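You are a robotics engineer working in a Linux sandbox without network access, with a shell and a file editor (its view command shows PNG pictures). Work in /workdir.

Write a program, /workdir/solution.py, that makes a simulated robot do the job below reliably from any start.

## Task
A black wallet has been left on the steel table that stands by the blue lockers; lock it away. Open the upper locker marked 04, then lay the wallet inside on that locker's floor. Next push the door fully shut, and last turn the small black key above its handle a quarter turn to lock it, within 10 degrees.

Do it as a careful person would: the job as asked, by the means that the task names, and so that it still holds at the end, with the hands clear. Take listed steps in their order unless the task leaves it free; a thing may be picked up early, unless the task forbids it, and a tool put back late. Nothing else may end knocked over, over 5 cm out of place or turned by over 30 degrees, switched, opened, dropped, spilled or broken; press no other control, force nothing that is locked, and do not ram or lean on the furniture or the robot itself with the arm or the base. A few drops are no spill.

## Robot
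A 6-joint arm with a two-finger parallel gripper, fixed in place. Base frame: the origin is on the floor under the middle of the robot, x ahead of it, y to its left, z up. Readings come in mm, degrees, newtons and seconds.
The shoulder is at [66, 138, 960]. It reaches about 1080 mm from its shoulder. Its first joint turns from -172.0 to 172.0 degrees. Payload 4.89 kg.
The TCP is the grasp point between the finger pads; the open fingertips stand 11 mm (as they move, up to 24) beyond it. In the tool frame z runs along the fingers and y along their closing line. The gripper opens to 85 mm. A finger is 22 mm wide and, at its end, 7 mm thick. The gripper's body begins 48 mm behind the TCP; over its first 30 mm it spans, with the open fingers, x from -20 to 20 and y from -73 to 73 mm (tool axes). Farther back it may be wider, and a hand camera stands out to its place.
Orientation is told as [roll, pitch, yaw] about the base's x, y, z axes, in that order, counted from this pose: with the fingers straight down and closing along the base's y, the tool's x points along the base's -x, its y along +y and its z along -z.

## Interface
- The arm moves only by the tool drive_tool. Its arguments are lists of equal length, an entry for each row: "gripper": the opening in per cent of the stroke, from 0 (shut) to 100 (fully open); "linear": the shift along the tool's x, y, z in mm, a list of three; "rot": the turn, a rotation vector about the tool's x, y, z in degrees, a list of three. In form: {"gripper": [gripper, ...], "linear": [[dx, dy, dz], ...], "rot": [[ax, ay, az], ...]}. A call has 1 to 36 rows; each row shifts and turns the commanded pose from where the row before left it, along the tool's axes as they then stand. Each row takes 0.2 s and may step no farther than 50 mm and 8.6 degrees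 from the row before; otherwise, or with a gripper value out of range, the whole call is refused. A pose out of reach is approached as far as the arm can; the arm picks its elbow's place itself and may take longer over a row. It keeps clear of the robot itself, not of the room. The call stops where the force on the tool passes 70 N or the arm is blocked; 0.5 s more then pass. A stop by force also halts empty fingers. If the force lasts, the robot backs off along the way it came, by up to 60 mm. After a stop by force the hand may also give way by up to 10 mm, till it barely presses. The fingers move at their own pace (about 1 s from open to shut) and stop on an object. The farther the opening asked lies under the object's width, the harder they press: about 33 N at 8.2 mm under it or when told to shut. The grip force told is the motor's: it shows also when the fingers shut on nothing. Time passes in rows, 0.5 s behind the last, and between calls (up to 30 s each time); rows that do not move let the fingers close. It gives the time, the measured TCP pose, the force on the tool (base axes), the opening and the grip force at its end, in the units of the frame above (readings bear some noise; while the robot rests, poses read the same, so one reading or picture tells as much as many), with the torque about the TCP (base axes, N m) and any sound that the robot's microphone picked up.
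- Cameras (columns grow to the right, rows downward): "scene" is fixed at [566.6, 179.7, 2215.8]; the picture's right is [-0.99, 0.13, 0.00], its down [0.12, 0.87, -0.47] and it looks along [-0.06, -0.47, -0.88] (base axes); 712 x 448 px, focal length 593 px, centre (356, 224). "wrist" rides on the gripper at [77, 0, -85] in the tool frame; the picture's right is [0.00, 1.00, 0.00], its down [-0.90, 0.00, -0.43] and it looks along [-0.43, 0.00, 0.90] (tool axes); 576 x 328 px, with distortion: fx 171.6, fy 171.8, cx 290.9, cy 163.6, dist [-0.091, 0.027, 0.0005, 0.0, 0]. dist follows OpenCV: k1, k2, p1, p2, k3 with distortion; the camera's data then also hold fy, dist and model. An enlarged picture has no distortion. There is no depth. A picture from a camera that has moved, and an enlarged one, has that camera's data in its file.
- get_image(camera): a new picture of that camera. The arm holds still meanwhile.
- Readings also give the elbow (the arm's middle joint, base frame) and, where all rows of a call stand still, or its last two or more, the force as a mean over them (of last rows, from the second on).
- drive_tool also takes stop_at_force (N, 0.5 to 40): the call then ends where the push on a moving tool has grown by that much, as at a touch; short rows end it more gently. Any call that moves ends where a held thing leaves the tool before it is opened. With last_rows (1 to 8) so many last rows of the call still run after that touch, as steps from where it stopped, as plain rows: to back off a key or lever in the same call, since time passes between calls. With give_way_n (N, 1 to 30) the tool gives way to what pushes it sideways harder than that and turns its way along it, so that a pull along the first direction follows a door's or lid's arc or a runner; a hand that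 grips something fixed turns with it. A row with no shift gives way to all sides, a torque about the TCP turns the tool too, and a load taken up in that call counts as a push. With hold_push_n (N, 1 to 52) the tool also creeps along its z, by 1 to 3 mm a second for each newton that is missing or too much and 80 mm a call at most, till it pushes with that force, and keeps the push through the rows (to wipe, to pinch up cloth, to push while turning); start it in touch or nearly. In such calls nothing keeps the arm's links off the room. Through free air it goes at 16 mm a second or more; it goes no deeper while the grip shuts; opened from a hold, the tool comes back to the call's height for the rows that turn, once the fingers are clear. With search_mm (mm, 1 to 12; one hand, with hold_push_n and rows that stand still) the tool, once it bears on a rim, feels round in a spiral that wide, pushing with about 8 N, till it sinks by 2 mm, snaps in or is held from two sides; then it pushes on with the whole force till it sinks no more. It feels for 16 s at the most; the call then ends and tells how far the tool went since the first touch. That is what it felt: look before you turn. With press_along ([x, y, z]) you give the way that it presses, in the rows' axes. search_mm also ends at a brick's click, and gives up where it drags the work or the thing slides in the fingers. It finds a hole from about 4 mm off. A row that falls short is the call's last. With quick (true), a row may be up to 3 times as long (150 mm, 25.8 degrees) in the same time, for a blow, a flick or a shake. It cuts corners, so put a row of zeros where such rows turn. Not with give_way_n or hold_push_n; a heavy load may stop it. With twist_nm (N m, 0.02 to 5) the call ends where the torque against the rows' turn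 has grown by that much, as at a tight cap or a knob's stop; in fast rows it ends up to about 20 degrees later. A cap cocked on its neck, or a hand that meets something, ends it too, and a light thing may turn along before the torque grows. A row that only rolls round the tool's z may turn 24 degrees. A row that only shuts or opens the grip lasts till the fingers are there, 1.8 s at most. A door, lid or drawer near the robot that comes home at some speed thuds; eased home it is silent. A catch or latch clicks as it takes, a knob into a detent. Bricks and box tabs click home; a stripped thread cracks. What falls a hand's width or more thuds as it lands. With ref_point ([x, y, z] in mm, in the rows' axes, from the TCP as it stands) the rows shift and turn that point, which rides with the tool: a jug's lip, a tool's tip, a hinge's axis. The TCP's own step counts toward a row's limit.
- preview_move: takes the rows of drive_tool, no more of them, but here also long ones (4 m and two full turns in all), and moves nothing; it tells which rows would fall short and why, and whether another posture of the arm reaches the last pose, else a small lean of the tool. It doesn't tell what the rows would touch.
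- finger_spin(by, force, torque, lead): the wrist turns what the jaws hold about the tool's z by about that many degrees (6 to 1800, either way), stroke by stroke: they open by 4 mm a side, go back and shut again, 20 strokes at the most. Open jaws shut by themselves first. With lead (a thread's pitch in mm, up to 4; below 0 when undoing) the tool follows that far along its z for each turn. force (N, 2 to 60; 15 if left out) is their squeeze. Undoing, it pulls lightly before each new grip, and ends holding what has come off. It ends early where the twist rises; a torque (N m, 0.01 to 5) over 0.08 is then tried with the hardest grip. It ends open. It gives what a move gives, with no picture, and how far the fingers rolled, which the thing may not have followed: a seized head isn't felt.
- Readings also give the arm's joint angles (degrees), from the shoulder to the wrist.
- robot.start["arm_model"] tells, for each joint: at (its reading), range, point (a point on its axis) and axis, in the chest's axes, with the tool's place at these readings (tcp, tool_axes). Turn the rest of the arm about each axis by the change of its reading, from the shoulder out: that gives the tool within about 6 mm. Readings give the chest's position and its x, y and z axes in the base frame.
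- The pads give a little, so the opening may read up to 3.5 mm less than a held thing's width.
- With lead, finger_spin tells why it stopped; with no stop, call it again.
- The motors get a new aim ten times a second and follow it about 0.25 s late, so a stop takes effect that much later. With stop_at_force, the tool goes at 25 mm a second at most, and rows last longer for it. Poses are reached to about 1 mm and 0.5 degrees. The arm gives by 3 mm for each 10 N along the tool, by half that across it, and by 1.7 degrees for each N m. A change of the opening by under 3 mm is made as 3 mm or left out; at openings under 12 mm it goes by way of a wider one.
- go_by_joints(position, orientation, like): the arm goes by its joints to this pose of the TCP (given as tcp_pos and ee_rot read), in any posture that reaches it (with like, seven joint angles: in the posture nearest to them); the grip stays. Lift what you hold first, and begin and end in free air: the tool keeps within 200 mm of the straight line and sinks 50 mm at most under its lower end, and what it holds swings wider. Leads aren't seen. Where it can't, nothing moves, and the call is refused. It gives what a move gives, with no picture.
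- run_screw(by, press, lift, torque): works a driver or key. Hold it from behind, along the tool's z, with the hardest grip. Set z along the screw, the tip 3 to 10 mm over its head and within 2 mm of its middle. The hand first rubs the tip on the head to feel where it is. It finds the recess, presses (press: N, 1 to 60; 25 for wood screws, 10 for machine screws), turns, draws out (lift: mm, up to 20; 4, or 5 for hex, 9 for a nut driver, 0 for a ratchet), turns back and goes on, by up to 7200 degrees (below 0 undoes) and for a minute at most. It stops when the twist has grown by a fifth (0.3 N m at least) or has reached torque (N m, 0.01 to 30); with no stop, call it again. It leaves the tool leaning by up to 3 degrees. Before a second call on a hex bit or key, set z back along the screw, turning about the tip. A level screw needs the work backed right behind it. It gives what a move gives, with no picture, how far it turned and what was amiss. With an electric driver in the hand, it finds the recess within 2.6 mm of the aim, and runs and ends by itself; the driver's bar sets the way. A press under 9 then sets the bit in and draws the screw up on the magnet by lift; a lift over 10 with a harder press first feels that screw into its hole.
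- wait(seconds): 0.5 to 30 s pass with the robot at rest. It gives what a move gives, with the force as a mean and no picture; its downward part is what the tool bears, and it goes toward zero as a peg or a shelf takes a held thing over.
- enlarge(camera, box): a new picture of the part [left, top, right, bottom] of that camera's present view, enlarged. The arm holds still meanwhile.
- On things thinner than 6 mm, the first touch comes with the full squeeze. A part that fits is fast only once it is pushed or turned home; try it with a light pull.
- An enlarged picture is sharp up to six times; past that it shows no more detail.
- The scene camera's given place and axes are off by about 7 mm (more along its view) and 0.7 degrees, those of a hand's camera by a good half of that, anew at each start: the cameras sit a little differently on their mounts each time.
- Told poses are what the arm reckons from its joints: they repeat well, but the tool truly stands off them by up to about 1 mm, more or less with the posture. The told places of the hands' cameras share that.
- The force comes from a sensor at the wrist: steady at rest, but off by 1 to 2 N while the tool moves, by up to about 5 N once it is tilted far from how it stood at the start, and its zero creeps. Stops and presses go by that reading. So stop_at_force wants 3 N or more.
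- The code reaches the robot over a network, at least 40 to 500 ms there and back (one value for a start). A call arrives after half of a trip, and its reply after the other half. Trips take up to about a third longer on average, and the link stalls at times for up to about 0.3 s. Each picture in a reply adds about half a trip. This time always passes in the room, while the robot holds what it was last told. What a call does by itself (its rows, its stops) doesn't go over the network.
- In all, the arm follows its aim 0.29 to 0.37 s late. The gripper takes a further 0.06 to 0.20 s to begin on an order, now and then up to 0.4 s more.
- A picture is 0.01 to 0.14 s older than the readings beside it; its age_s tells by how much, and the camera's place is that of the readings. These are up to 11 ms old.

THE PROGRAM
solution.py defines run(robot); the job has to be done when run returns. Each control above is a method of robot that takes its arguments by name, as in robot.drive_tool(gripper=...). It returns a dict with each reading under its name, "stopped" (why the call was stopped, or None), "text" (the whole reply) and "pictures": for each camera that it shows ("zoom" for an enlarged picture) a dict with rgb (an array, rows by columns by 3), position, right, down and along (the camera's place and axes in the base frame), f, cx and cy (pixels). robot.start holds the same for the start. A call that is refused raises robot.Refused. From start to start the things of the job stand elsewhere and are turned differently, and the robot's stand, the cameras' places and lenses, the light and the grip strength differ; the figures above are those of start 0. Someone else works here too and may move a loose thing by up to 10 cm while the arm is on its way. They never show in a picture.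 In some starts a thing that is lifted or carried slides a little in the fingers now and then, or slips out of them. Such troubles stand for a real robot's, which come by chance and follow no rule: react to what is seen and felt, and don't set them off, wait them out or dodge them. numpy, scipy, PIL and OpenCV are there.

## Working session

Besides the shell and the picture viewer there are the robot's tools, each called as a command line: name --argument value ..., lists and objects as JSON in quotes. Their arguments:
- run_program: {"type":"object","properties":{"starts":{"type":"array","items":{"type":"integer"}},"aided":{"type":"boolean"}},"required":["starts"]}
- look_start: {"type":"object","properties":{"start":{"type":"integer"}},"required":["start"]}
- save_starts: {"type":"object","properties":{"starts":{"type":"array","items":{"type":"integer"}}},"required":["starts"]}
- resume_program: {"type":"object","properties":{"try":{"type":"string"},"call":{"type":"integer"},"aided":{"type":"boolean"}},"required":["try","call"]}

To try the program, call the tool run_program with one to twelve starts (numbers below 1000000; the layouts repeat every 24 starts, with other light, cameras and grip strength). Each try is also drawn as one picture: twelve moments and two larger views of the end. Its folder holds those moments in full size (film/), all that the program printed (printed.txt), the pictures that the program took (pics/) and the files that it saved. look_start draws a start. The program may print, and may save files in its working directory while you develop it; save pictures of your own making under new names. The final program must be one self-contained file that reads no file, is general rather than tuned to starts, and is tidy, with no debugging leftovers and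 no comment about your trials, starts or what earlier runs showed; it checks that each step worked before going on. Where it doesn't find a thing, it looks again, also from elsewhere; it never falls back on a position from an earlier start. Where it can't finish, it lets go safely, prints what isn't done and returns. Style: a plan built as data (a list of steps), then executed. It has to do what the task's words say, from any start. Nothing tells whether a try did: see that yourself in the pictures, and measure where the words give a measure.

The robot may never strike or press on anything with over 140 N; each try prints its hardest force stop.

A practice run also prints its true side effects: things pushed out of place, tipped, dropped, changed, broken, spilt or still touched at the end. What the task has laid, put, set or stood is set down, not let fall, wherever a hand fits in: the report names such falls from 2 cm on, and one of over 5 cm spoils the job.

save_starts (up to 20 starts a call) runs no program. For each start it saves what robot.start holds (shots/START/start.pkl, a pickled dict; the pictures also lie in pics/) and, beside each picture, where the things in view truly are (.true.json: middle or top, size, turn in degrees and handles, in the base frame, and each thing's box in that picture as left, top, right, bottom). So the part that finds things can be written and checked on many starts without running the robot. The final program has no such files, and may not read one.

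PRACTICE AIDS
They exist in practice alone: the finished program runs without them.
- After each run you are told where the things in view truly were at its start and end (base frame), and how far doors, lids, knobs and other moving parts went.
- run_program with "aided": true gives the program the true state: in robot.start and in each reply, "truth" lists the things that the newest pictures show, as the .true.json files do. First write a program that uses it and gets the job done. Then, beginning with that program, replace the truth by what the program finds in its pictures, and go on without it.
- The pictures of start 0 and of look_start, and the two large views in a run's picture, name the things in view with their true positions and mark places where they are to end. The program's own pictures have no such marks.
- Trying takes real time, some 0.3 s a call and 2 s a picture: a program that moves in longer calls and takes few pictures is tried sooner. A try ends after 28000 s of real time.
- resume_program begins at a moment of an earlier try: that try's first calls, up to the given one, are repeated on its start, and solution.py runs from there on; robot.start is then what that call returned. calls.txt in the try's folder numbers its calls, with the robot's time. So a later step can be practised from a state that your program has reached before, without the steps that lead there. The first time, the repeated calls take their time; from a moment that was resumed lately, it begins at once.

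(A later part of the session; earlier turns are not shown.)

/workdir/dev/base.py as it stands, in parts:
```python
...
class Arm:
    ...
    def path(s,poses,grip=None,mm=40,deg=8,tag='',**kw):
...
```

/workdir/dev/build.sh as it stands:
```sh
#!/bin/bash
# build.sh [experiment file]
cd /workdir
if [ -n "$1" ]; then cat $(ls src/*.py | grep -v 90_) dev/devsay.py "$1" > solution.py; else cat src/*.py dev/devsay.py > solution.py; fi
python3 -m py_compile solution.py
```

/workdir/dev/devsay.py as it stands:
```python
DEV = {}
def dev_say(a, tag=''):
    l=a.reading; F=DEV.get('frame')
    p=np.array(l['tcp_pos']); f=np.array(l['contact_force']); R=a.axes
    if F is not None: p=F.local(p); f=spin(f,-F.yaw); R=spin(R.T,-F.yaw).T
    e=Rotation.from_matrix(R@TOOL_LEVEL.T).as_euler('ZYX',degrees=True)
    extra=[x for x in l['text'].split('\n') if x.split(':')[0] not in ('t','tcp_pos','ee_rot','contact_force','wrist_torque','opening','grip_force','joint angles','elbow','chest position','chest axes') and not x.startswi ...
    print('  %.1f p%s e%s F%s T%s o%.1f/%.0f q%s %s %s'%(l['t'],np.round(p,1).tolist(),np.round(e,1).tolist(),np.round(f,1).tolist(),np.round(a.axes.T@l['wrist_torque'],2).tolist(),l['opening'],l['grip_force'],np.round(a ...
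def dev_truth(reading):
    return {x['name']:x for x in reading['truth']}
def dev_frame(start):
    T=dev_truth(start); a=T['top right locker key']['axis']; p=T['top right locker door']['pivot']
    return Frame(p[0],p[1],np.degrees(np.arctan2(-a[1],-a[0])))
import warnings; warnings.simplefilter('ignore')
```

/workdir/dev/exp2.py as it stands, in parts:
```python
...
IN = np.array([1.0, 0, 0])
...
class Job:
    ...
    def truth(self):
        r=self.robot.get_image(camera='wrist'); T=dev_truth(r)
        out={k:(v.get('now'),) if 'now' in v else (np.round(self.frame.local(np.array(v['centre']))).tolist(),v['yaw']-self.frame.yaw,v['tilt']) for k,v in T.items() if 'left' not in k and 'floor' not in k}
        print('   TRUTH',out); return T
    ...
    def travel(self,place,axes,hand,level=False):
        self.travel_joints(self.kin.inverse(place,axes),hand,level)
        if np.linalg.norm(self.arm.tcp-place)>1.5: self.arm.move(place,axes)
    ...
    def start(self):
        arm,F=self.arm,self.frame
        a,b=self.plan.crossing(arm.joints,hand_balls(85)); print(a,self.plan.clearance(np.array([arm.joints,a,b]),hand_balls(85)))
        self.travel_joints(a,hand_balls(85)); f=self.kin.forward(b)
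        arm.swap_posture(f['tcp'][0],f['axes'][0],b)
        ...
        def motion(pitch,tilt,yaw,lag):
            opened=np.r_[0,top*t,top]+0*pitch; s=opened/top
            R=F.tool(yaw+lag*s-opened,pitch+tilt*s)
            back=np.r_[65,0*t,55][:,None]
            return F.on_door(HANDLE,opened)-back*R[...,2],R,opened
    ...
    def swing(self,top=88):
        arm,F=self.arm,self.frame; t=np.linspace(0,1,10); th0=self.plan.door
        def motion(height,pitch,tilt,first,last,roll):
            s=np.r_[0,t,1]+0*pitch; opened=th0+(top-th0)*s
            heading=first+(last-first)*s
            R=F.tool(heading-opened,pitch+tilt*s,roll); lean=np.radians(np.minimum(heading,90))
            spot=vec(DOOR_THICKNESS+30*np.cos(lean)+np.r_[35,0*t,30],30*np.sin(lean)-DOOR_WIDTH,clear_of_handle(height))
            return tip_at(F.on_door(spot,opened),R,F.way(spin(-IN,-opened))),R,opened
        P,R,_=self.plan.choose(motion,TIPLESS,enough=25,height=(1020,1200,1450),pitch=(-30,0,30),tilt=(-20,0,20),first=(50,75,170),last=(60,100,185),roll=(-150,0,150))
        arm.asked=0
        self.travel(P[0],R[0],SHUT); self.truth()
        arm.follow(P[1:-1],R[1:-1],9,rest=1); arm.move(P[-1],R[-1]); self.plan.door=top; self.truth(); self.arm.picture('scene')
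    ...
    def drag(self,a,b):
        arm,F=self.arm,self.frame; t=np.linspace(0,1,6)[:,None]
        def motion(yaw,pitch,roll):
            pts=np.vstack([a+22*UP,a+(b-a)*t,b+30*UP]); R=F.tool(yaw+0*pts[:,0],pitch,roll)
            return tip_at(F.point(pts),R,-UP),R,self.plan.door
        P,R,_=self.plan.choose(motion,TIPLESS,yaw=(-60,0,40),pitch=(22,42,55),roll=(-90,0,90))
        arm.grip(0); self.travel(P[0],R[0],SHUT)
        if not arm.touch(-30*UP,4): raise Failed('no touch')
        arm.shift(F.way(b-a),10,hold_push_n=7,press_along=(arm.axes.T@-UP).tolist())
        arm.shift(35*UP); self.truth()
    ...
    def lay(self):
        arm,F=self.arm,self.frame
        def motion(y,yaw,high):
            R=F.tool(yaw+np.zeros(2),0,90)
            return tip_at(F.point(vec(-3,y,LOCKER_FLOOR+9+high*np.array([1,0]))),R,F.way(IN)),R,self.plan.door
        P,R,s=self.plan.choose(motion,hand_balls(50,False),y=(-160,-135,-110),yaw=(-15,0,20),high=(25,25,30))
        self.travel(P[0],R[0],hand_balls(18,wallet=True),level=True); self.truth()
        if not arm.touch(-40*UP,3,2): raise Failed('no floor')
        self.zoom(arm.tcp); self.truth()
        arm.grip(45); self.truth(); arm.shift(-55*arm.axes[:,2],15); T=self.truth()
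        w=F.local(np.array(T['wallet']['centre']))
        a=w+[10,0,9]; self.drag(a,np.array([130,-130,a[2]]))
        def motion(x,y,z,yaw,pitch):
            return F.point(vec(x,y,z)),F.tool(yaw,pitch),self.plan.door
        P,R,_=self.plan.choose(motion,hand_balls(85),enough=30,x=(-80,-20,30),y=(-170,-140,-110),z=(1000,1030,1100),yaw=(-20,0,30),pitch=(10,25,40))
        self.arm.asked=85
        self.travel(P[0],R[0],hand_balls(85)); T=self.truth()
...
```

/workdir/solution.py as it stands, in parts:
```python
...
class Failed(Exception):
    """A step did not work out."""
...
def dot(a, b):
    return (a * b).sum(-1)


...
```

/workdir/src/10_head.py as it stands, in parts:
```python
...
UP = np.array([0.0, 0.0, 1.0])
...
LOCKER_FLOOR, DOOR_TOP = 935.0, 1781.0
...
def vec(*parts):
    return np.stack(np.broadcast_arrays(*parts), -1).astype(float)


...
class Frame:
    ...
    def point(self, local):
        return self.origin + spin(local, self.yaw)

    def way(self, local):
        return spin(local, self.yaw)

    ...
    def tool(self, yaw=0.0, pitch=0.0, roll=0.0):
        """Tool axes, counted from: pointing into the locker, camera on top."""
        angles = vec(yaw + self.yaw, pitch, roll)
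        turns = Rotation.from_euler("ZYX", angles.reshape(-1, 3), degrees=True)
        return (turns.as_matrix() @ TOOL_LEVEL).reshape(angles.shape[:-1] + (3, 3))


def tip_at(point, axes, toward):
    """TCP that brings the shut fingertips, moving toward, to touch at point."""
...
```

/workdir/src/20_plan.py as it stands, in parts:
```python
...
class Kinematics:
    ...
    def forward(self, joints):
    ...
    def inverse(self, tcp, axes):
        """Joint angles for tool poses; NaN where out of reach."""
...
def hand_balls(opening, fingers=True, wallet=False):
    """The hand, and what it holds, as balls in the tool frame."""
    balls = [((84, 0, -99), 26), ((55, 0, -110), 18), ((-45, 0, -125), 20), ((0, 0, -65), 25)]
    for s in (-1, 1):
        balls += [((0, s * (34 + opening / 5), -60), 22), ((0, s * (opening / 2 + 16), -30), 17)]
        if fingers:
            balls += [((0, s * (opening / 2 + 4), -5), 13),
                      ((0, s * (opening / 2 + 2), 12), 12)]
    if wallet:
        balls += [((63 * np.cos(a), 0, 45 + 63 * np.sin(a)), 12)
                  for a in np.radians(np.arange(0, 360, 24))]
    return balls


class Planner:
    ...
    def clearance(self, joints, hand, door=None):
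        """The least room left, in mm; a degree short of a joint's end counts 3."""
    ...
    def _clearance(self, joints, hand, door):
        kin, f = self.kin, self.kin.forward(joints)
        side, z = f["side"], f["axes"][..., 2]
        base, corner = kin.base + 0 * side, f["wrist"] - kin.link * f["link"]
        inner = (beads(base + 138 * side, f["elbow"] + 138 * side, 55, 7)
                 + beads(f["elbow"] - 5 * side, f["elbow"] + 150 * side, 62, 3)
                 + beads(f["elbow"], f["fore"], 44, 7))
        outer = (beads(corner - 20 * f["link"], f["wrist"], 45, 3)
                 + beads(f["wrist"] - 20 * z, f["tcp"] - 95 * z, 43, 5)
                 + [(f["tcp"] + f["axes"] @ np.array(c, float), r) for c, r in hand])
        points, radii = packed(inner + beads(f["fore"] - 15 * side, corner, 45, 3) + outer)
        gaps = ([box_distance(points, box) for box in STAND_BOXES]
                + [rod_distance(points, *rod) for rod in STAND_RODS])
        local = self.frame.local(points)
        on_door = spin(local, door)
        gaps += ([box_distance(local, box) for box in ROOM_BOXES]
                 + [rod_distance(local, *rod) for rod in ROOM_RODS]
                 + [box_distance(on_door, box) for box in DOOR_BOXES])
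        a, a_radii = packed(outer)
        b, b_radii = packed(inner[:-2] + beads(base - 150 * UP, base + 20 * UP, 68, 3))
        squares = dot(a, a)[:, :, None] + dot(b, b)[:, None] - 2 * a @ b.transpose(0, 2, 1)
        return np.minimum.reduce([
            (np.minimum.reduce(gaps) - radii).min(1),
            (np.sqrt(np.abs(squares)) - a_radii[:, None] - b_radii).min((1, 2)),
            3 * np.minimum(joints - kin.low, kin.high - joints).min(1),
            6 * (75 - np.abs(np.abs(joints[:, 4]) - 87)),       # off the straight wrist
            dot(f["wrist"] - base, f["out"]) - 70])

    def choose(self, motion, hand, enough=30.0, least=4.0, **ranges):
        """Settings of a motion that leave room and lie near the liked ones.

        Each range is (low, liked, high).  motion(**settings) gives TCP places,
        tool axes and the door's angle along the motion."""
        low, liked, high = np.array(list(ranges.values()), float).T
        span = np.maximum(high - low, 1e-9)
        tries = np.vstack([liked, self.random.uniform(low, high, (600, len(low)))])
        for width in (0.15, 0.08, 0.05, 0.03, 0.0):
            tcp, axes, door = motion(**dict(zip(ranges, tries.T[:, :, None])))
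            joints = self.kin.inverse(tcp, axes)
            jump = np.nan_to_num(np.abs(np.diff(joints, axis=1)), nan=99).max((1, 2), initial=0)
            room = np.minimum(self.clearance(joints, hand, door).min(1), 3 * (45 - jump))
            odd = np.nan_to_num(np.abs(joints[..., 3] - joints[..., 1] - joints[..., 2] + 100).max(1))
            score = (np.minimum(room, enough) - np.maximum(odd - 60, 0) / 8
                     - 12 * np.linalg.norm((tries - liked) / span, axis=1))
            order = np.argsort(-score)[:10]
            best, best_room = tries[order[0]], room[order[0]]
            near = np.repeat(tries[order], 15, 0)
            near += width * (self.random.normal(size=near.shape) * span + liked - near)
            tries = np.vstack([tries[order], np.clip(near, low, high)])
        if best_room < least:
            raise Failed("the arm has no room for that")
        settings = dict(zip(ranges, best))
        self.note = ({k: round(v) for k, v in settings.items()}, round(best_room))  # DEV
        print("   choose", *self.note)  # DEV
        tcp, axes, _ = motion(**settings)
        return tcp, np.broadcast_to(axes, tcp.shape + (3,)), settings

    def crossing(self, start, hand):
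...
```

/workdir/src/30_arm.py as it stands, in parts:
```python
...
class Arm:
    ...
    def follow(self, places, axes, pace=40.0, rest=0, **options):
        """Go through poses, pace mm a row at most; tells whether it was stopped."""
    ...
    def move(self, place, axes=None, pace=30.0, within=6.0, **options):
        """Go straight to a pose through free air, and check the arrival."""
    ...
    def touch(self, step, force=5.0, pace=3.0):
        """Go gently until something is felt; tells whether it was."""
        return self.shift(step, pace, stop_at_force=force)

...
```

```bash
cd /workdir; python3 - <<'E'
s=open('src/20_plan.py').read()
s=s.replace('''        self.note = ({k: round(v) for k, v in settings.items()}, round(best_room))  # DEV
        print("   choose", *self.note)  # DEV
        tcp, axes, _ = motion(**settings)
        return tcp, np.broadcast_to(axes, tcp.shape + (3,)), settings
''','''        tcp, axes, door = motion(**dict(zip(ranges, best[:, None])))
        axes = np.broadcast_to(axes, tcp.shape + (3,))
        dev_choice(self, settings, best_room, tcp, axes, door, hand)  # DEV
        return tcp, axes, settings
''')
s=s.replace('''        if best_room < least:
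            raise Failed("the arm has no room for that")
        settings = dict(zip(ranges, best))
''','''        settings = dict(zip(ranges, best))
''').replace('''  # DEV
        return tcp, axes, settings''','''  # DEV
        if best_room < least:
            raise Failed("the arm has no room for that")
        return tcp, axes, settings''')
s=s.replace('''        return np.minimum.reduce([
            (np.minimum.reduce(gaps) - radii).min(1),''','''        self.dev = gaps, radii, np.sqrt(np.abs(squares)) - a_radii[:, None] - b_radii, joints, dot(f["wrist"] - base, f["out"]) - 70  # DEV
        return np.minimum.reduce([
            (np.minimum.reduce(gaps) - radii).min(1),''')
open('src/20_plan.py','w').write(s)
E
cat >> dev/devsay.py <<'E'
def dev_choice(pl,settings,room,tcp,axes,door,hand):
    q=pl.kin.inverse(tcp,axes); why='unreachable'
    if not np.isnan(q).any():
        pl.clearance(q,hand,door); gaps,radii,own,j,reach=pl.dev
        names='stand head pole leftlk rwall lowlk h02 table ped wall back cab nozzle pipe bottle button door handle cam'.split()
        G=np.array(gaps)-radii; k,i,b=np.unravel_index(G.argmin(),G.shape); lim=3*np.minimum(j-pl.kin.low,pl.kin.high-j)
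        why=min([(G.min(),f'{names[k]} ball{b-28} at{i}'),(own.min(),'self'),(lim.min(),'j%d'%(lim.min(0).argmin()+1)),((6*(75-np.abs(np.abs(j[:,4])-87))).min(),'j5s'),(reach.min(),'reach')])[1]
    print('   choose',' '.join('%s=%.0f'%kv for kv in settings.items()),'room %.0f'%room,why,'q',np.round(q[0]).tolist() if why!='unreachable' else '')
E
cat > dev/dry.py <<'E'
# kinematic dry run of the manipulation plan on all layouts
import sys,time,io,contextlib; sys.path.insert(0,'/workdir/dev')
import numpy as np,pickle,json
from scipy.spatial.transform import Rotation
G={}; exec(compile(open('/workdir/solution.py').read(),'solution.py','exec'),G)
class Fake:
    class Refused(Exception): pass
    def __init__(s,n):
        s.start=pickle.load(open(f'/workdir/shots/{n}/start.pkl','rb')); s.things=json.load(open(f'/workdir/shots/{n}/pics/000_scene.true.json'))['things']
        s.start['truth']=s.things; s.r=dict(s.start); s.K=G['Kinematics'](s.start); s.q=np.array(s.start['joint angles'])[s.K.JOINTS]
        f=s.K.forward(s.q); s.p,s.R=f['tcp'][0],f['axes'][0]; s.rows=0; s.w=[t for t in s.things if t['name']=='wallet'][0]; s.hold=None
    def out(s,stop=None):
        q=s.K.inverse(s.p,s.R)
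        f=s.K.forward(s.q)
        if s.q[4]>0:
            from scipy.optimize import least_squares
            def e(x):
                f=s.K.forward(x); return np.r_[f['tcp'][0]-s.p,200*(f['axes'][0]-s.R).ravel()]
            q=least_squares(e,s.q).x
        s.q=q
        if s.hold is not None: s.w['centre']=(s.p+s.R@s.hold).tolist()
        s.r.update(tcp_pos=s.p.copy(),ee_rot=Rotation.from_matrix(s.R@G['TOOL_DOWN']).as_euler('xyz',degrees=True),stopped=stop,text=''); s.r['joint angles']=np.insert(s.q,2,0); s.r['pictures']={'wrist':0,'scene':0,'zoom':0}
        return dict(s.r)
    def drive_tool(s,gripper,linear,rot,**k):
        p0=s.p.copy()
        for l,r in zip(linear,rot):
            assert np.linalg.norm(l)<=50 and np.linalg.norm(r)<=8.6
            s.p=s.p+s.R@l*(0.7 if 'stop_at_force' in k else 1); s.R=s.R@Rotation.from_rotvec(r,degrees=True).as_matrix(); s.rows+=1
            if s.q[4]>0: s.out()
        if 'hold_push_n' in k: s.w['centre']=(np.array(s.w['centre'])+s.p-p0).tolist()
        if gripper[-1]==0 and abs(s.R[2,1])>.99 and np.linalg.norm(s.p-s.w['centre'])<70 and s.hold is None and abs(s.p[2]-889)<3: s.hold=s.R.T@(s.w['centre']-s.p)
        if gripper[-1]>0: s.hold=None
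        return s.out('touch' if 'stop_at_force' in k else None)
    def go_by_joints(s,position,orientation,like):
        s.q=np.array(like)[s.K.JOINTS]; f=s.K.forward(s.q); s.p,s.R=f['tcp'][0],f['axes'][0]; return s.out()
    def wait(s,**k): return s.out()
    get_image=enlarge=wait
if __name__=='__main__':
    for n in map(int,sys.argv[1:]):
        b=io.StringIO(); t=time.time(); f=Fake(n); err=''
        with contextlib.redirect_stdout(b):
            try: G['run'](f)
            except G['Failed'] as e: err='FAILED '+str(e)
        print('=====',n,'%.0fs'%(time.time()-t),f.rows,'rows',err)
        cur=''
        for l in b.getvalue().split('\n'):
            if l.startswith('##'): cur=l[3:]
            if 'choose' in l: print('  ',cur,l[9:].split(' q ')[0],end='')
            if 'route' in l: print(' |',l.strip())
        print()
E
dev/build.sh dev/exp2.py; (python3 dev/dry.py 4 1 > /tmp/a.txt 2>&1 & python3 dev/dry.py 6 7 > /tmp/b.txt 2>&1; wait); cat /tmp/a.txt /tmp/b.txt
```

```text
===== 4 12s 549 rows 
 | route 2 14
   pull  pitch=-1 tilt=-1 yaw=5 lag=11 room 12 handle ball7 at5 | route 8 22
   swing  height=1219 pitch=8 tilt=0 first=81 last=101 roll=-42 room 8 door ball5 at1 | route 10 38
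   fetch  x=-80 y=-560 z=1060 yaw=-10 pitch=45 room 50 pole ball-21 at0 | route 2 16
   fetch  y=-420 yaw=-22 room 30 j3   fetch  yaw=0 pitch=42 roll=0 room 38 nozzle ball0 at0 | route 3 8
 | route 7 28
   lay  y=-135 yaw=0 high=25 room 40 lowlk ball7 at0 | route 6 13
   lay  yaw=9 pitch=22 roll=-18 room 25 rwall ball-10 at6 | route 7 28
   lay  x=-20 y=-140 z=1030 yaw=0 pitch=25 room 43 door ball5 at0 | route 2 5
   shut  height=1124 pitch=-24 end_pitch=-5 first=49 last=-4 roll=-69 room 25 door ball5 at1 | route 8 59
 | route 9 18
 | route 3 21

===== 1 15s 608 rows 
 | route 2 14
   pull  pitch=6 tilt=5 yaw=6 lag=13 room 11 handle ball7 at7 | route 7 21
   swing  height=1290 pitch=-17 tilt=-2 first=130 last=148 roll=-105 room 25 door ball5 at1 | route 8 65
   fetch  x=-80 y=-560 z=1060 yaw=-10 pitch=45 room 57 self | route 2 33
   fetch  y=-645 yaw=-23 room 30 pole ball-11 at0   fetch  yaw=-22 pitch=30 roll=-39 room 30 nozzle ball-1 at0 | route 3 9
 | route 6 35
   lay  y=-135 yaw=0 high=25 room 40 lowlk ball7 at0 | route 8 28
   lay  yaw=6 pitch=24 roll=5 room 29 lowlk ball2 at6 | route 7 24
   lay  x=-20 y=-140 z=1030 yaw=0 pitch=25 room 43 door ball5 at0 | route 2 4
   shut  height=1013 pitch=22 end_pitch=14 first=61 last=-5 roll=69 room 19 door ball7 at1 | route 7 46
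 | route 9 29
 | route 7 22

===== 6 14s 328 rows FAILED there is no free path for the arm
 | route 2 14
   pull  pitch=4 tilt=4 yaw=2 lag=4 room 11 handle ball7 at16 | route 7 24
   swing  height=1294 pitch=-24 tilt=0 first=134 last=144 roll=-106 room 25 door ball5 at1 | route 13 74
   fetch  x=-80 y=-560 z=1060 yaw=-10 pitch=45 room 45 j4 | route 2 37
   fetch  y=-543 yaw=-23 room 30 pole ball-11 at0   fetch  yaw=-2 pitch=42 roll=-0 room 33 nozzle ball-8 at0 | route 2 8
 | route 6 33
   lay  y=-135 yaw=0 high=25 room 40 lowlk ball7 at0
===== 7 16s 614 rows 
 | route 2 14
   pull  pitch=0 tilt=0 yaw=0 lag=0 room 12 handle ball7 at2 | route 4 15
   swing  height=1215 pitch=-11 tilt=-0 first=132 last=135 roll=64 room 25 door ball5 at1 | route 11 61
   fetch  x=-77 y=-560 z=1052 yaw=-15 pitch=43 room 45 j4 | route 2 52
   fetch  y=-439 yaw=-8 room 30 j5s   fetch  yaw=-23 pitch=34 roll=1 room 31 j3 | route 2 8
 | route 7 25
   lay  y=-135 yaw=0 high=25 room 40 lowlk ball7 at0 | route 7 18
   lay  yaw=-4 pitch=34 roll=-2 room 31 rwall ball-12 at6 | route 8 25
   lay  x=-20 y=-140 z=1030 yaw=0 pitch=25 room 43 door ball5 at0 | route 2 6
   shut  height=1170 pitch=1 end_pitch=-1 first=52 last=-7 roll=-89 room 25 door ball7 at1 | route 8 66
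 | route 7 21
 | route 3 20
```

```bash
cd /workdir; python3 - <<'E'
s=open('src/20_plan.py').read()
s=s.replace('''        balls += [((0, s * (34 + opening / 5), -60), 22), ((0, s * (opening / 2 + 16), -30), 17)]
        if fingers:
            balls += [((0, s * (opening / 2 + 4), -5), 13),
''','''        balls.append(((0, s * (34 + opening / 5), -60), 22))
        if fingers:
            balls += [((0, s * (opening / 2 + 16), -30), 17),
                      ((0, s * (opening / 2 + 4), -5), 13),
''')
open('src/20_plan.py','w').write(s)
s=open('dev/exp2.py').read()
a=s.index("        def motion(y,yaw,high):"); b=s.index("        if not arm.touch(-40*UP,3,2)")
s=s[:a]+'''        t=np.linspace(0,1,6)
        def motion(y,yaw,side,high,swing):
            R=F.tool(yaw+swing*(1-t),0,90)
            return tip_at(F.point(vec(-3-118*(1-t),y+side*(1-t),LOCKER_FLOOR+34+high*(1-t*t))),R,F.way(IN)),R,self.plan.door
        H=hand_balls(18,False,wallet=True)
        P,R,s=self.plan.choose(motion,H,enough=22,y=(-150,-135,-115),yaw=(-15,0,20),side=(-120,-10,40),high=(0,0,350),swing=(-40,0,40))
        self.travel(P[0],R[0],H,level=True); arm.follow(P[1:],R[1:],25); arm.move(P[-1],R[-1]); self.truth()
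'''+s[b:]
s=s.replace("a=w+[10,0,9]; self.drag(a,np.array([130,-130,a[2]]))","a=w+[8,0,9]; self.drag(a,np.array([122,-130,a[2]]))")
s=s.replace("roll=(-150,0,150))\n        arm.asked=0","roll=(-150,60,150))\n        arm.asked=0")
open('dev/exp2.py','w').write(s)
E
dev/build.sh dev/exp2.py; (python3 dev/dry.py 4 1 2 > /tmp/a.txt 2>&1 & python3 dev/dry.py 6 7 20 > /tmp/b.txt 2>&1; wait); cat /tmp/a.txt /tmp/b.txt | grep -v "x=-20\|x=-80"
```

```text
===== 4 8s 555 rows 
 | route 2 14
   pull  pitch=1 tilt=-1 yaw=6 lag=11 room 23 j5s | route 5 20
   swing  height=1200 pitch=0 tilt=0 first=75 last=100 roll=60 room 29 door ball4 at1 | route 6 39
   fetch  y=-507 yaw=-20 room 30 j3   fetch  yaw=0 pitch=42 roll=0 room 38 nozzle ball0 at0 | route 4 8
 | route 4 27
   lay  y=-135 yaw=0 side=-10 high=0 swing=0 room 22 lowlk ball8 at3 | route 10 18
   lay  yaw=8 pitch=23 roll=-13 room 29 rwall ball-12 at6 | route 9 25
   shut  height=1175 pitch=3 end_pitch=2 first=73 last=0 roll=-13 room 25 j5s | route 12 63
 | route 11 16
 | route 3 20

===== 1 13s 575 rows 
 | route 2 14
   pull  pitch=6 tilt=8 yaw=7 lag=11 room 22 j5s | route 5 21
   swing  height=1297 pitch=-28 tilt=-12 first=79 last=146 roll=32 room 27 door ball3 at3 | route 7 52
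   fetch  y=-645 yaw=-24 room 30 pole ball-11 at0   fetch  yaw=-28 pitch=31 roll=-38 room 30 nozzle ball-1 at0 | route 3 9
 | route 8 33
   lay  y=-134 yaw=-1 side=-12 high=0 swing=-4 room 22 lowlk ball9 at2 | route 8 28
   lay  yaw=6 pitch=26 roll=4 room 31 rwall ball-10 at6 | route 9 24
   shut  height=1317 pitch=-2 end_pitch=-0 first=82 last=-6 roll=1 room 25 j5s | route 7 47
 | route 4 8
 | route 7 21

===== 2 8s 539 rows 
 | route 2 14
   pull  pitch=4 tilt=2 yaw=8 lag=21 room 22 j5s | route 7 23
   swing  height=1200 pitch=0 tilt=0 first=75 last=100 roll=60 room 29 door ball4 at1 | route 6 48
   fetch  y=-420 yaw=-12 room 30 j3   fetch  yaw=-7 pitch=32 roll=4 room 30 nozzle ball-10 at0 | route 5 11
 | route 8 26
   lay  y=-135 yaw=0 side=-10 high=0 swing=0 room 22 lowlk ball9 at2 | route 7 17
   lay  yaw=16 pitch=22 roll=4 room 11 rwall ball-10 at6 | route 8 22
   shut  height=1162 pitch=-2 end_pitch=-0 first=82 last=-0 roll=21 room 26 j5s | route 6 28
 | route 9 13
 | route 6 21

===== 6 17s 426 rows FAILED there is no free path for the arm
 | route 2 14
   pull  pitch=5 tilt=6 yaw=2 lag=3 room 23 j5s | route 5 21
   swing  height=1285 pitch=-14 tilt=-8 first=91 last=141 roll=47 room 27 reach | route 9 62
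   fetch  y=-547 yaw=-23 room 30 j5s   fetch  yaw=-1 pitch=42 roll=2 room 32 nozzle ball-8 at0 | route 2 8
 | route 6 33
   lay  y=-134 yaw=-3 side=-31 high=53 swing=-22 room 22 lowlk ball6 at5 | route 6 21
   lay  yaw=-1 pitch=32 roll=-9 room 30 rwall ball-12 at6 | route 8 25
   shut  height=1000 pitch=22 end_pitch=5 first=60 last=-16 roll=51 room 26 door ball-11 at3
===== 7 11s 584 rows 
 | route 2 14
   pull  pitch=0 tilt=0 yaw=0 lag=0 room 32 handle ball3 at5 | route 4 15
   swing  height=1247 pitch=-19 tilt=-7 first=70 last=102 roll=55 room 26 cam ball5 at10 | route 10 41
   fetch  x=-84 y=-542 z=1054 yaw=-15 pitch=44 room 47 j4 | route 2 34
   fetch  y=-436 yaw=-8 room 30 j5s   fetch  yaw=-22 pitch=34 roll=1 room 31 nozzle ball0 at0 | route 2 8
 | route 7 26
   lay  y=-135 yaw=0 side=-10 high=0 swing=0 room 22 lowlk ball7 at4 | route 8 15
   lay  yaw=-4 pitch=36 roll=-1 room 30 rwall ball-12 at6 | route 5 23
   shut  height=1178 pitch=-5 end_pitch=2 first=68 last=-0 roll=-1 room 26 pole ball-21 at0 | route 9 72
 | route 6 12
 | route 7 23

===== 20 7s 532 rows 
 | route 2 14
   pull  pitch=-8 tilt=-8 yaw=8 lag=19 room 22 j5s | route 3 17
   swing  height=1200 pitch=0 tilt=0 first=75 last=100 roll=60 room 29 door ball4 at1 | route 7 32
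   fetch  y=-420 yaw=-16 room 30 j3   fetch  yaw=-12 pitch=34 roll=-2 room 30 nozzle ball-10 at1 | route 6 21
 | route 9 23
   lay  y=-135 yaw=0 side=-10 high=0 swing=0 room 22 lowlk ball7 at4 | route 5 19
   lay  yaw=15 pitch=22 roll=-12 room 9 rwall ball-10 at6 | route 8 24
   shut  height=1181 pitch=-3 end_pitch=-0 first=85 last=-1 roll=-14 room 25 j5s | route 6 35
 | route 6 12
 | route 3 21
```

run_program --starts '[4]' --aided true

```text
start 4: the program ran to its end; ended at 172 s after 96 calls; force stops 0; side effects: none; picture: runs/010_start4/film.png
truly, at the start (base frame, mm): top right locker door middle [656.0, -317.0, 1357.0], turned to 0.0 degrees (shut 0.0, open 105.0); wallet middle [423.0, -714.0, 889.0], turned -42.0 degrees; top right locker key middle [584.0, -383.0, 1437.0], turned to 0.0 degrees (shut 90.0, open 0.0); top left locker door middle [868.0, -105.0, 1357.0], turned to 0.0 degrees (shut 0.0, open 105.0); top left locker key middle [796.0, -171.0, 1437.0], turned to 0.0 degrees (shut 90.0, open 0.0)
truly, at the end (base frame, mm): top right locker door middle [656.0, -317.0, 1357.0], turned to 0.0 degrees (shut 0.0, open 105.0); wallet middle [728.0, -392.0, 944.0], turned -16.0 degrees; top right locker key middle [580.0, -387.0, 1442.0], turned to 90.0 degrees (shut 90.0, open 0.0); top left locker key middle [796.0, -171.0, 1437.0], turned to 0.0 degrees (shut 90.0, open 0.0); top left locker door middle [868.0, -105.0, 1357.0], turned to 0.0 degrees (shut 0.0, open 105.0)
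truly, parts that move: top right locker door turns from 0 (shut) to 105 (open) degrees: 0 at the start, 0 to 86.6 on the way, 0 at the end; top right locker key turns from 90 (shut) to 0 (open) degrees: 0 at the start, 0 to 90 on the way, 90 at the end; top left locker door turns from 0 (shut) to 105 (open) degrees: 0 at the start, 0 to 0 on the way, 0 at the end; top left locker key turns from 90 (shut) to 0 (open) degrees: 0 at the start, 0 to 0 on the way, 0 at the end; spotting table spray button slides from 0 (shut) to 4 (open) mm: -0 at the start, -0 to -0 on the way, -0 at the end; bottom right locker key turns from 90 (shut) to 0 (open) degrees: 0 at the start, 0 to 0 on the way, 0 at the end; bottom left locker key turns from 90 (shut) to 0 (open) degrees: 0 at the start, 0 to 0 on the way, 0 at the end
 -24, -84, -30] {'twist_nm': 0.5} 
   TRUTH {'top right locker door': (-0.0,), 'wallet': ([112.0, -130.0, 944.0], np.float64(29.0), 0), 'top right locker key': (29.5,)}
  157.6 p[-36.1, -227.3, 1441.9] e[-0.3, -0.1, -60.2] F[-2.9, -3.3, -7.8] T[-0.2, -0.28, 0.35] o4.0/33 q[-51, -2, 68, -24, -85, -60] {'twist_nm': 0.5} 
   TRUTH {'top right locker door': (-0.0,), 'wallet': ([112.0, -130.0, 944.0], np.float64(29.0), 0), 'top right locker key': (59.9,)}
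  159.2 p[-36.2, -227.5, 1442.7] e[-0.3, 0.1, -84.9] F[-3.1, -6.9, -7.3] T[0.01, -0.39, 0.37] o4.0/33 q[-51, -1, 68, -24, -85, -85] {'twist_nm': 0.5} 
   TRUTH {'top right locker door': (-0.0,), 'wallet': ([112.0, -130.0, 944.0], np.float64(29.0), 0), 'top right locker key': (84.7,)}
  160.1 p[-36.2, -227.5, 1442.8] e[-0.3, -0.1, -90.1] F[-4.2, -11.3, -5.6] T[0.0, -0.67, 0.35] o4.0/33 q[-51, -2, 68, -24, -85, -90] {'twist_nm': 0.5} 
   TRUTH {'top right locker door': (-0.0,), 'wallet': ([112.0, -130.0, 944.0], np.float64(29.0), 0), 'top right locker key': (89.8,)}
  161.1 p[-36.3, -227.5, 1442.8] e[-0.1, 0.0, -93.0] F[-4.7, -14.4, -3.6] T[0.02, -0.79, 0.8] o5.2/34 q[-51, -1, 68, -24, -84, -93] {'twist_nm': 0.5} 
   TRUTH {'top right locker door': (-0.0,), 'wallet': ([112.0, -130.0, 944.0], np.float64(29.0), 0), 'top right locker key': (90.0,)}
  162.0 p[-36.3, -227.2, 1442.8] e[-0.3, -0.3, -97.9] F[-4.5, -17.7, -1.3] T[0.08, -0.78, 0.84] o6.8/36 q[-50, -2, 68, -23, -85, -98] {'twist_nm': 0.5} 
   TRUTH {'top right locker door': (-0.0,), 'wallet': ([112.0, -130.0, 944.0], np.float64(29.0), 0), 'top right locker key': (90.0,)}
  165.3 p[-36.3, -227.1, 1441.9] e[-0.4, -0.2, -96.7] F[0.7, 1.7, -0.8] T[-0.07, -0.24, 0.03] o34.8/0 q[-51, -2, 68, -23, -85, -97]  mean force: [1.93, 0.69, -1.45] | out of reach, approached as far as the arm can: row 1 (row 1: the arm can't take that pose from this posture; short by 0.0 mm and 3.0 degrees)
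  166.5 p[-104.8, -219.5, 1441.9] e[-0.3, -0.2, -96.7] F[1.1, 1.9, -1.3] T[-0.14, -0.26, 0.04] o34.8/0 q[-50, -10, 76, -24, -85, -97]  
   TRUTH {'top right locker door': (0.0,), 'wallet': ([112.0, -130.0, 944.0], np.float64(29.0), 0), 'top right locker key': (90.0,)}
   route 3 20
  171.7 p[-125.4, -225.7, 1442.3] e[0.0, 0.0, 0.2] F[0.6, 1.8, -0.4] T[-0.23, 0.01, 0.04] o34.8/0 q[-52, -13, 78, -26, -83, 0]  
   joint error [ 0.1  0.1 -0.1  0.  -0.2  0.2]
   TRUTH {'top right locker door': (0.0,), 'wallet': ([112.0, -130.0, 944.0], np.float64(29.0), 0), 'top right locker key': (90.0,)}
```

```bash
cd /workdir; sed -n '/## fetch/,/## lock/p' runs/010_start4/printed.txt | grep -v "route\|joint error" | sed 's/top right locker //g; s/np.float64//g; s/ T\[[^]]*\]//; s/ q\[[^]]*\]//; s/stopped in row.*/STOP/; s/mean force.*//; s/.press_along.*//' | cut -c1-150; ls runs/010_start4/pics/*.png | xargs -n1 basename | tr '\n' ' '
```

```text
## fetch
   choose x=-80 y=-560 z=1060 yaw=-10 pitch=45 room 50 pole ball-21 at0 q [-90.0, 15.0, 86.0, -40.0, -66.0, -27.0]
  49.0 p[-77.9, -559.6, 1059.4] e[-9.9, 44.9, 0.1] F[0.6, 0.9, 0.0] o85.2/0  
  49.8 p[-80.1, -560.0, 1060.4] e[-9.8, 44.9, 0.1] F[0.6, 0.5, -0.1] o85.2/0  
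   TRUTH {'door': (86.6,), 'wallet': ([124.0, -573.0, 889.0], (3.0), 0), 'key': (0.0,)}
   choose y=-507 yaw=-20 room 30 j3 q [-95.0, 14.0, 154.0, 78.0, -61.0, 90.0]
   choose yaw=0 pitch=42 roll=0 room 38 nozzle ball0 at0 q [-81.0, 45.0, 58.0, -35.0, -64.0, -26.0]
  52.6 p[-80.0, -559.9, 1060.4] e[-9.9, 44.9, 0.1] F[0.6, 0.6, -0.1] o0.0/27  
  55.3 p[112.8, -573.4, 942.8] e[-0.3, 42.2, -0.1] F[0.2, 0.5, -0.3] o0.0/26  
  56.2 p[113.1, -573.8, 944.4] e[0.3, 42.3, 0.0] F[0.4, 0.3, -0.6] o0.0/26  
  58.8 p[113.4, -573.7, 922.5] e[0.3, 42.3, -0.1] F[-0.3, 0.3, 1.5] o0.0/26 {'stop_at_force': 4} STOP
  63.7 p[-84.1, -508.0, 922.2] e[0.1, 41.7, -0.3] F[4.2, -1.1, 9.6] o0.0/26 {'hold_push_n': 7, 
  64.8 p[-84.1, -507.4, 954.6] e[0.4, 42.1, 0.3] F[0.4, 0.7, -0.4] o0.0/26  
   TRUTH {'door': (86.6,), 'wallet': ([-71.0, -508.0, 889.0], (7.0), 0), 'key': (0.0,)}
   TRUTH {'door': (86.6,), 'wallet': ([-71.0, -508.0, 889.0], (7.0), 0), 'key': (0.0,)}
  71.9 p[-189.6, -463.4, 889.1] e[-20.5, -0.2, 89.8] F[0.5, 2.1, -0.6] o50.4/0  
   TRUTH {'door': (86.6,), 'wallet': ([-71.0, -508.0, 889.0], (7.0), 0), 'key': (0.0,)}
  74.1 p[-119.3, -489.2, 889.0] e[-20.5, 0.1, 90.0] F[0.3, 2.4, -0.9] o50.4/0  
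  75.8 p[-118.9, -489.8, 889.0] e[-20.5, 0.1, 90.0] F[0.4, 2.6, -0.8] o17.2/36  
   TRUTH {'door': (86.6,), 'wallet': ([-71.0, -508.0, 889.0], (7.0), 0), 'key': (0.0,)}
  77.8 p[-119.7, -490.0, 964.0] e[-20.5, 0.3, 90.0] F[0.6, 2.2, -1.9] o17.2/35  
   TRUTH {'door': (86.6,), 'wallet': ([-71.0, -508.0, 963.0], (7.0), 0), 'key': (0.0,)}
held [ 0.37333824  0.72928592 51.70472668]
## lay
   choose y=-135 yaw=0 side=-10 high=0 swing=0 room 22 lowlk ball8 at3 q [-35.0, 6.0, 137.0, 53.0, -100.0, 90.0]
  83.8 p[-145.5, -144.7, 968.8] e[0.0, -0.1, 89.9] F[0.8, 0.9, -2.1] o17.2/36  
  85.5 p[-26.7, -135.5, 969.0] e[0.0, 0.0, 89.9] F[0.4, 2.0, -1.9] o17.2/35  
  86.3 p[-27.5, -134.6, 968.7] e[0.0, -0.1, 89.9] F[0.6, 1.8, -1.9] o17.2/36  
   TRUTH {'door': (86.6,), 'wallet': ([24.0, -134.0, 968.0], (27.0), 0), 'key': (0.0,)}
  90.2 p[-27.2, -134.6, 943.8] e[-0.0, -0.3, 90.0] F[0.9, 1.8, -0.2] o17.2/36 {'stop_at_force': 3} STOP
   TRUTH {'door': (86.6,), 'wallet': ([25.0, -135.0, 944.0], (27.0), 0), 'key': (0.0,)}
  91.8 p[-27.2, -134.6, 943.8] e[-0.0, -0.3, 90.0] F[0.9, 1.8, -0.6] o45.2/0  
   TRUTH {'door': (86.6,), 'wallet': ([25.0, -135.0, 944.0], (27.0), 0), 'key': (0.0,)}
  93.4 p[-82.7, -134.6, 943.8] e[-0.0, -0.3, 90.0] F[1.1, 1.9, -1.2] o45.2/0  
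   TRUTH {'door': (86.6,), 'wallet': ([25.0, -135.0, 944.0], (27.0), 0), 'key': (0.0,), 'bottom right locker key': (0.0,)}
   choose yaw=10 pitch=23 roll=2 room 30 rwall ball-10 at6 q [-43.0, 18.0, 100.0, 5.0, -83.0, -1.0]
  95.4 p[-82.6, -134.6, 943.7] e[-0.0, -0.3, 90.0] F[1.3, 2.0, -1.2] o0.0/28  
  101.4 p[14.8, -137.0, 994.3] e[9.8, 22.7, 2.5] F[0.8, 1.0, -0.5] o0.0/28  
  104.0 p[15.3, -137.0, 972.7] e[9.8, 22.6, 2.6] F[0.7, 1.0, 0.8] o0.0/29 {'stop_at_force': 4} STOP
  106.5 p[103.9, -131.9, 972.5] e[9.8, 22.2, 2.5] F[-1.5, 1.9, 7.8] o0.0/28 {'hold_push_n': 7, 
  107.5 p[105.0, -131.9, 1003.1] e[9.9, 22.9, 2.7] F[0.8, 0.8, -1.1] o0.0/28  
   TRUTH {'door': (86.6,), 'wallet': ([112.0, -130.0, 944.0], (29.0), 0), 'key': (0.0,)}
   choose x=-20 y=-140 z=1030 yaw=0 pitch=25 room 43 door ball5 at0 q [-38.0, 14.0, 99.0, -3.0, -97.0, 3.0]
  109.2 p[-20.3, -140.1, 1030.6] e[0.1, 24.7, -0.3] F[0.7, 0.3, -0.5] o85.2/0  
   TRUTH {'door': (86.6,), 'wallet': ([112.0, -130.0, 944.0], (29.0), 0), 'key': (0.0,)}
## shut
   choose height=1182 pitch=-2 end_pitch=1 first=73 last=1 roll=8 room 26 j5s q [8.0, 7.0, 101.0, 23.0, -158.0, 3.0]
  112.6 p[-19.8, -140.1, 1030.4] e[0.1, 24.8, -0.3] F[0.9, 0.5, -0.7] o0.0/29  
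  121.2 p[-330.8, 151.5, 996.9] e[18.6, 20.9, -13.4] F[0.0, 1.0, -1.1] o0.0/29  
  123.3 p[-249.6, 40.9, 1175.2] e[-14.8, -2.1, 8.0] F[0.9, 2.6, -1.3] o0.0/29  
   TRUTH {'door': (86.6,), 'wallet': ([112.0, -130.0, 944.0], (29.0), 0), 'key': (0.0,)}
  131.4 p[-150.6, -179.5, 1178.5] e[-4.9, -0.3, 8.0] F[0.4, 2.8, -1.1] o0.0/29  
  134.9 p[-51.1, -221.7, 1180.5] e[-0.5, 0.5, 7.9] F[0.4, 2.1, -1.3] o0.0/29  heard: click
   TRUTH {'door': (0.0,), 'wallet': ([112.0, -130.0, 944.0], (29.0), 0), 'key': (0.0,)}
  139.4 p[-24.5, -227.1, 1181.4] e[1.0, 1.1, 7.9] F[-0.1, 1.7, -1.1] o0.0/29 {'stop_at_force': 15} STOP
   TRUTH {'door': (-0.0,), 'wallet': ([112.0, -130.0, 944.0], (29.0), 0), 'key': (0.0,)}
  141.4 p[-24.4, -226.9, 1181.3] e[0.8, 0.9, 7.9] F[-20.7, 0.5, -1.3] o0.0/29 {'hold_push_n': 20, 
gap [-0.37951815  0.86601366  0.21826313]
  142.4 p[-66.8, -227.7, 1179.8] e[1.4, 0.9, 7.9] F[1.1, 1.5, -0.7] o0.0/29  
  143.3 p[-73.8, -227.8, 1182.0] e[0.8, 0.9, 7.9] F[1.1, 2.1, -1.3] o0.0/28  
   TRUTH {'door': (0.0,), 'wallet': ([112.0, -130.0, 944.0], (29.0), 0), 'key': (0.0,)}
## lock
000_scene.png 000_wrist.png 012_wrist.png 017_wrist.png 021_wrist.png 022_scene.png 026_wrist.png 035_wrist.png 036_wrist.png 039_wrist.png 041_zoom.png 043_wrist.png 046_wrist.png 047_zoom.png 052_wrist.png 055_zoom.png 056_wrist.png 058_wrist.png 060_wrist.png 069_wrist.png 071_wrist.png 076_wrist.png 077_scene.png 081_wrist.png 084_wrist.png 088_wrist.png 090_wrist.png 096_wrist.png 098_wrist.png 101_wrist.png 103_wrist.png 105_wrist.png 107_wrist.png 109_wrist.png 111_wrist.png 115_wrist.png 117_wrist.png 
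```

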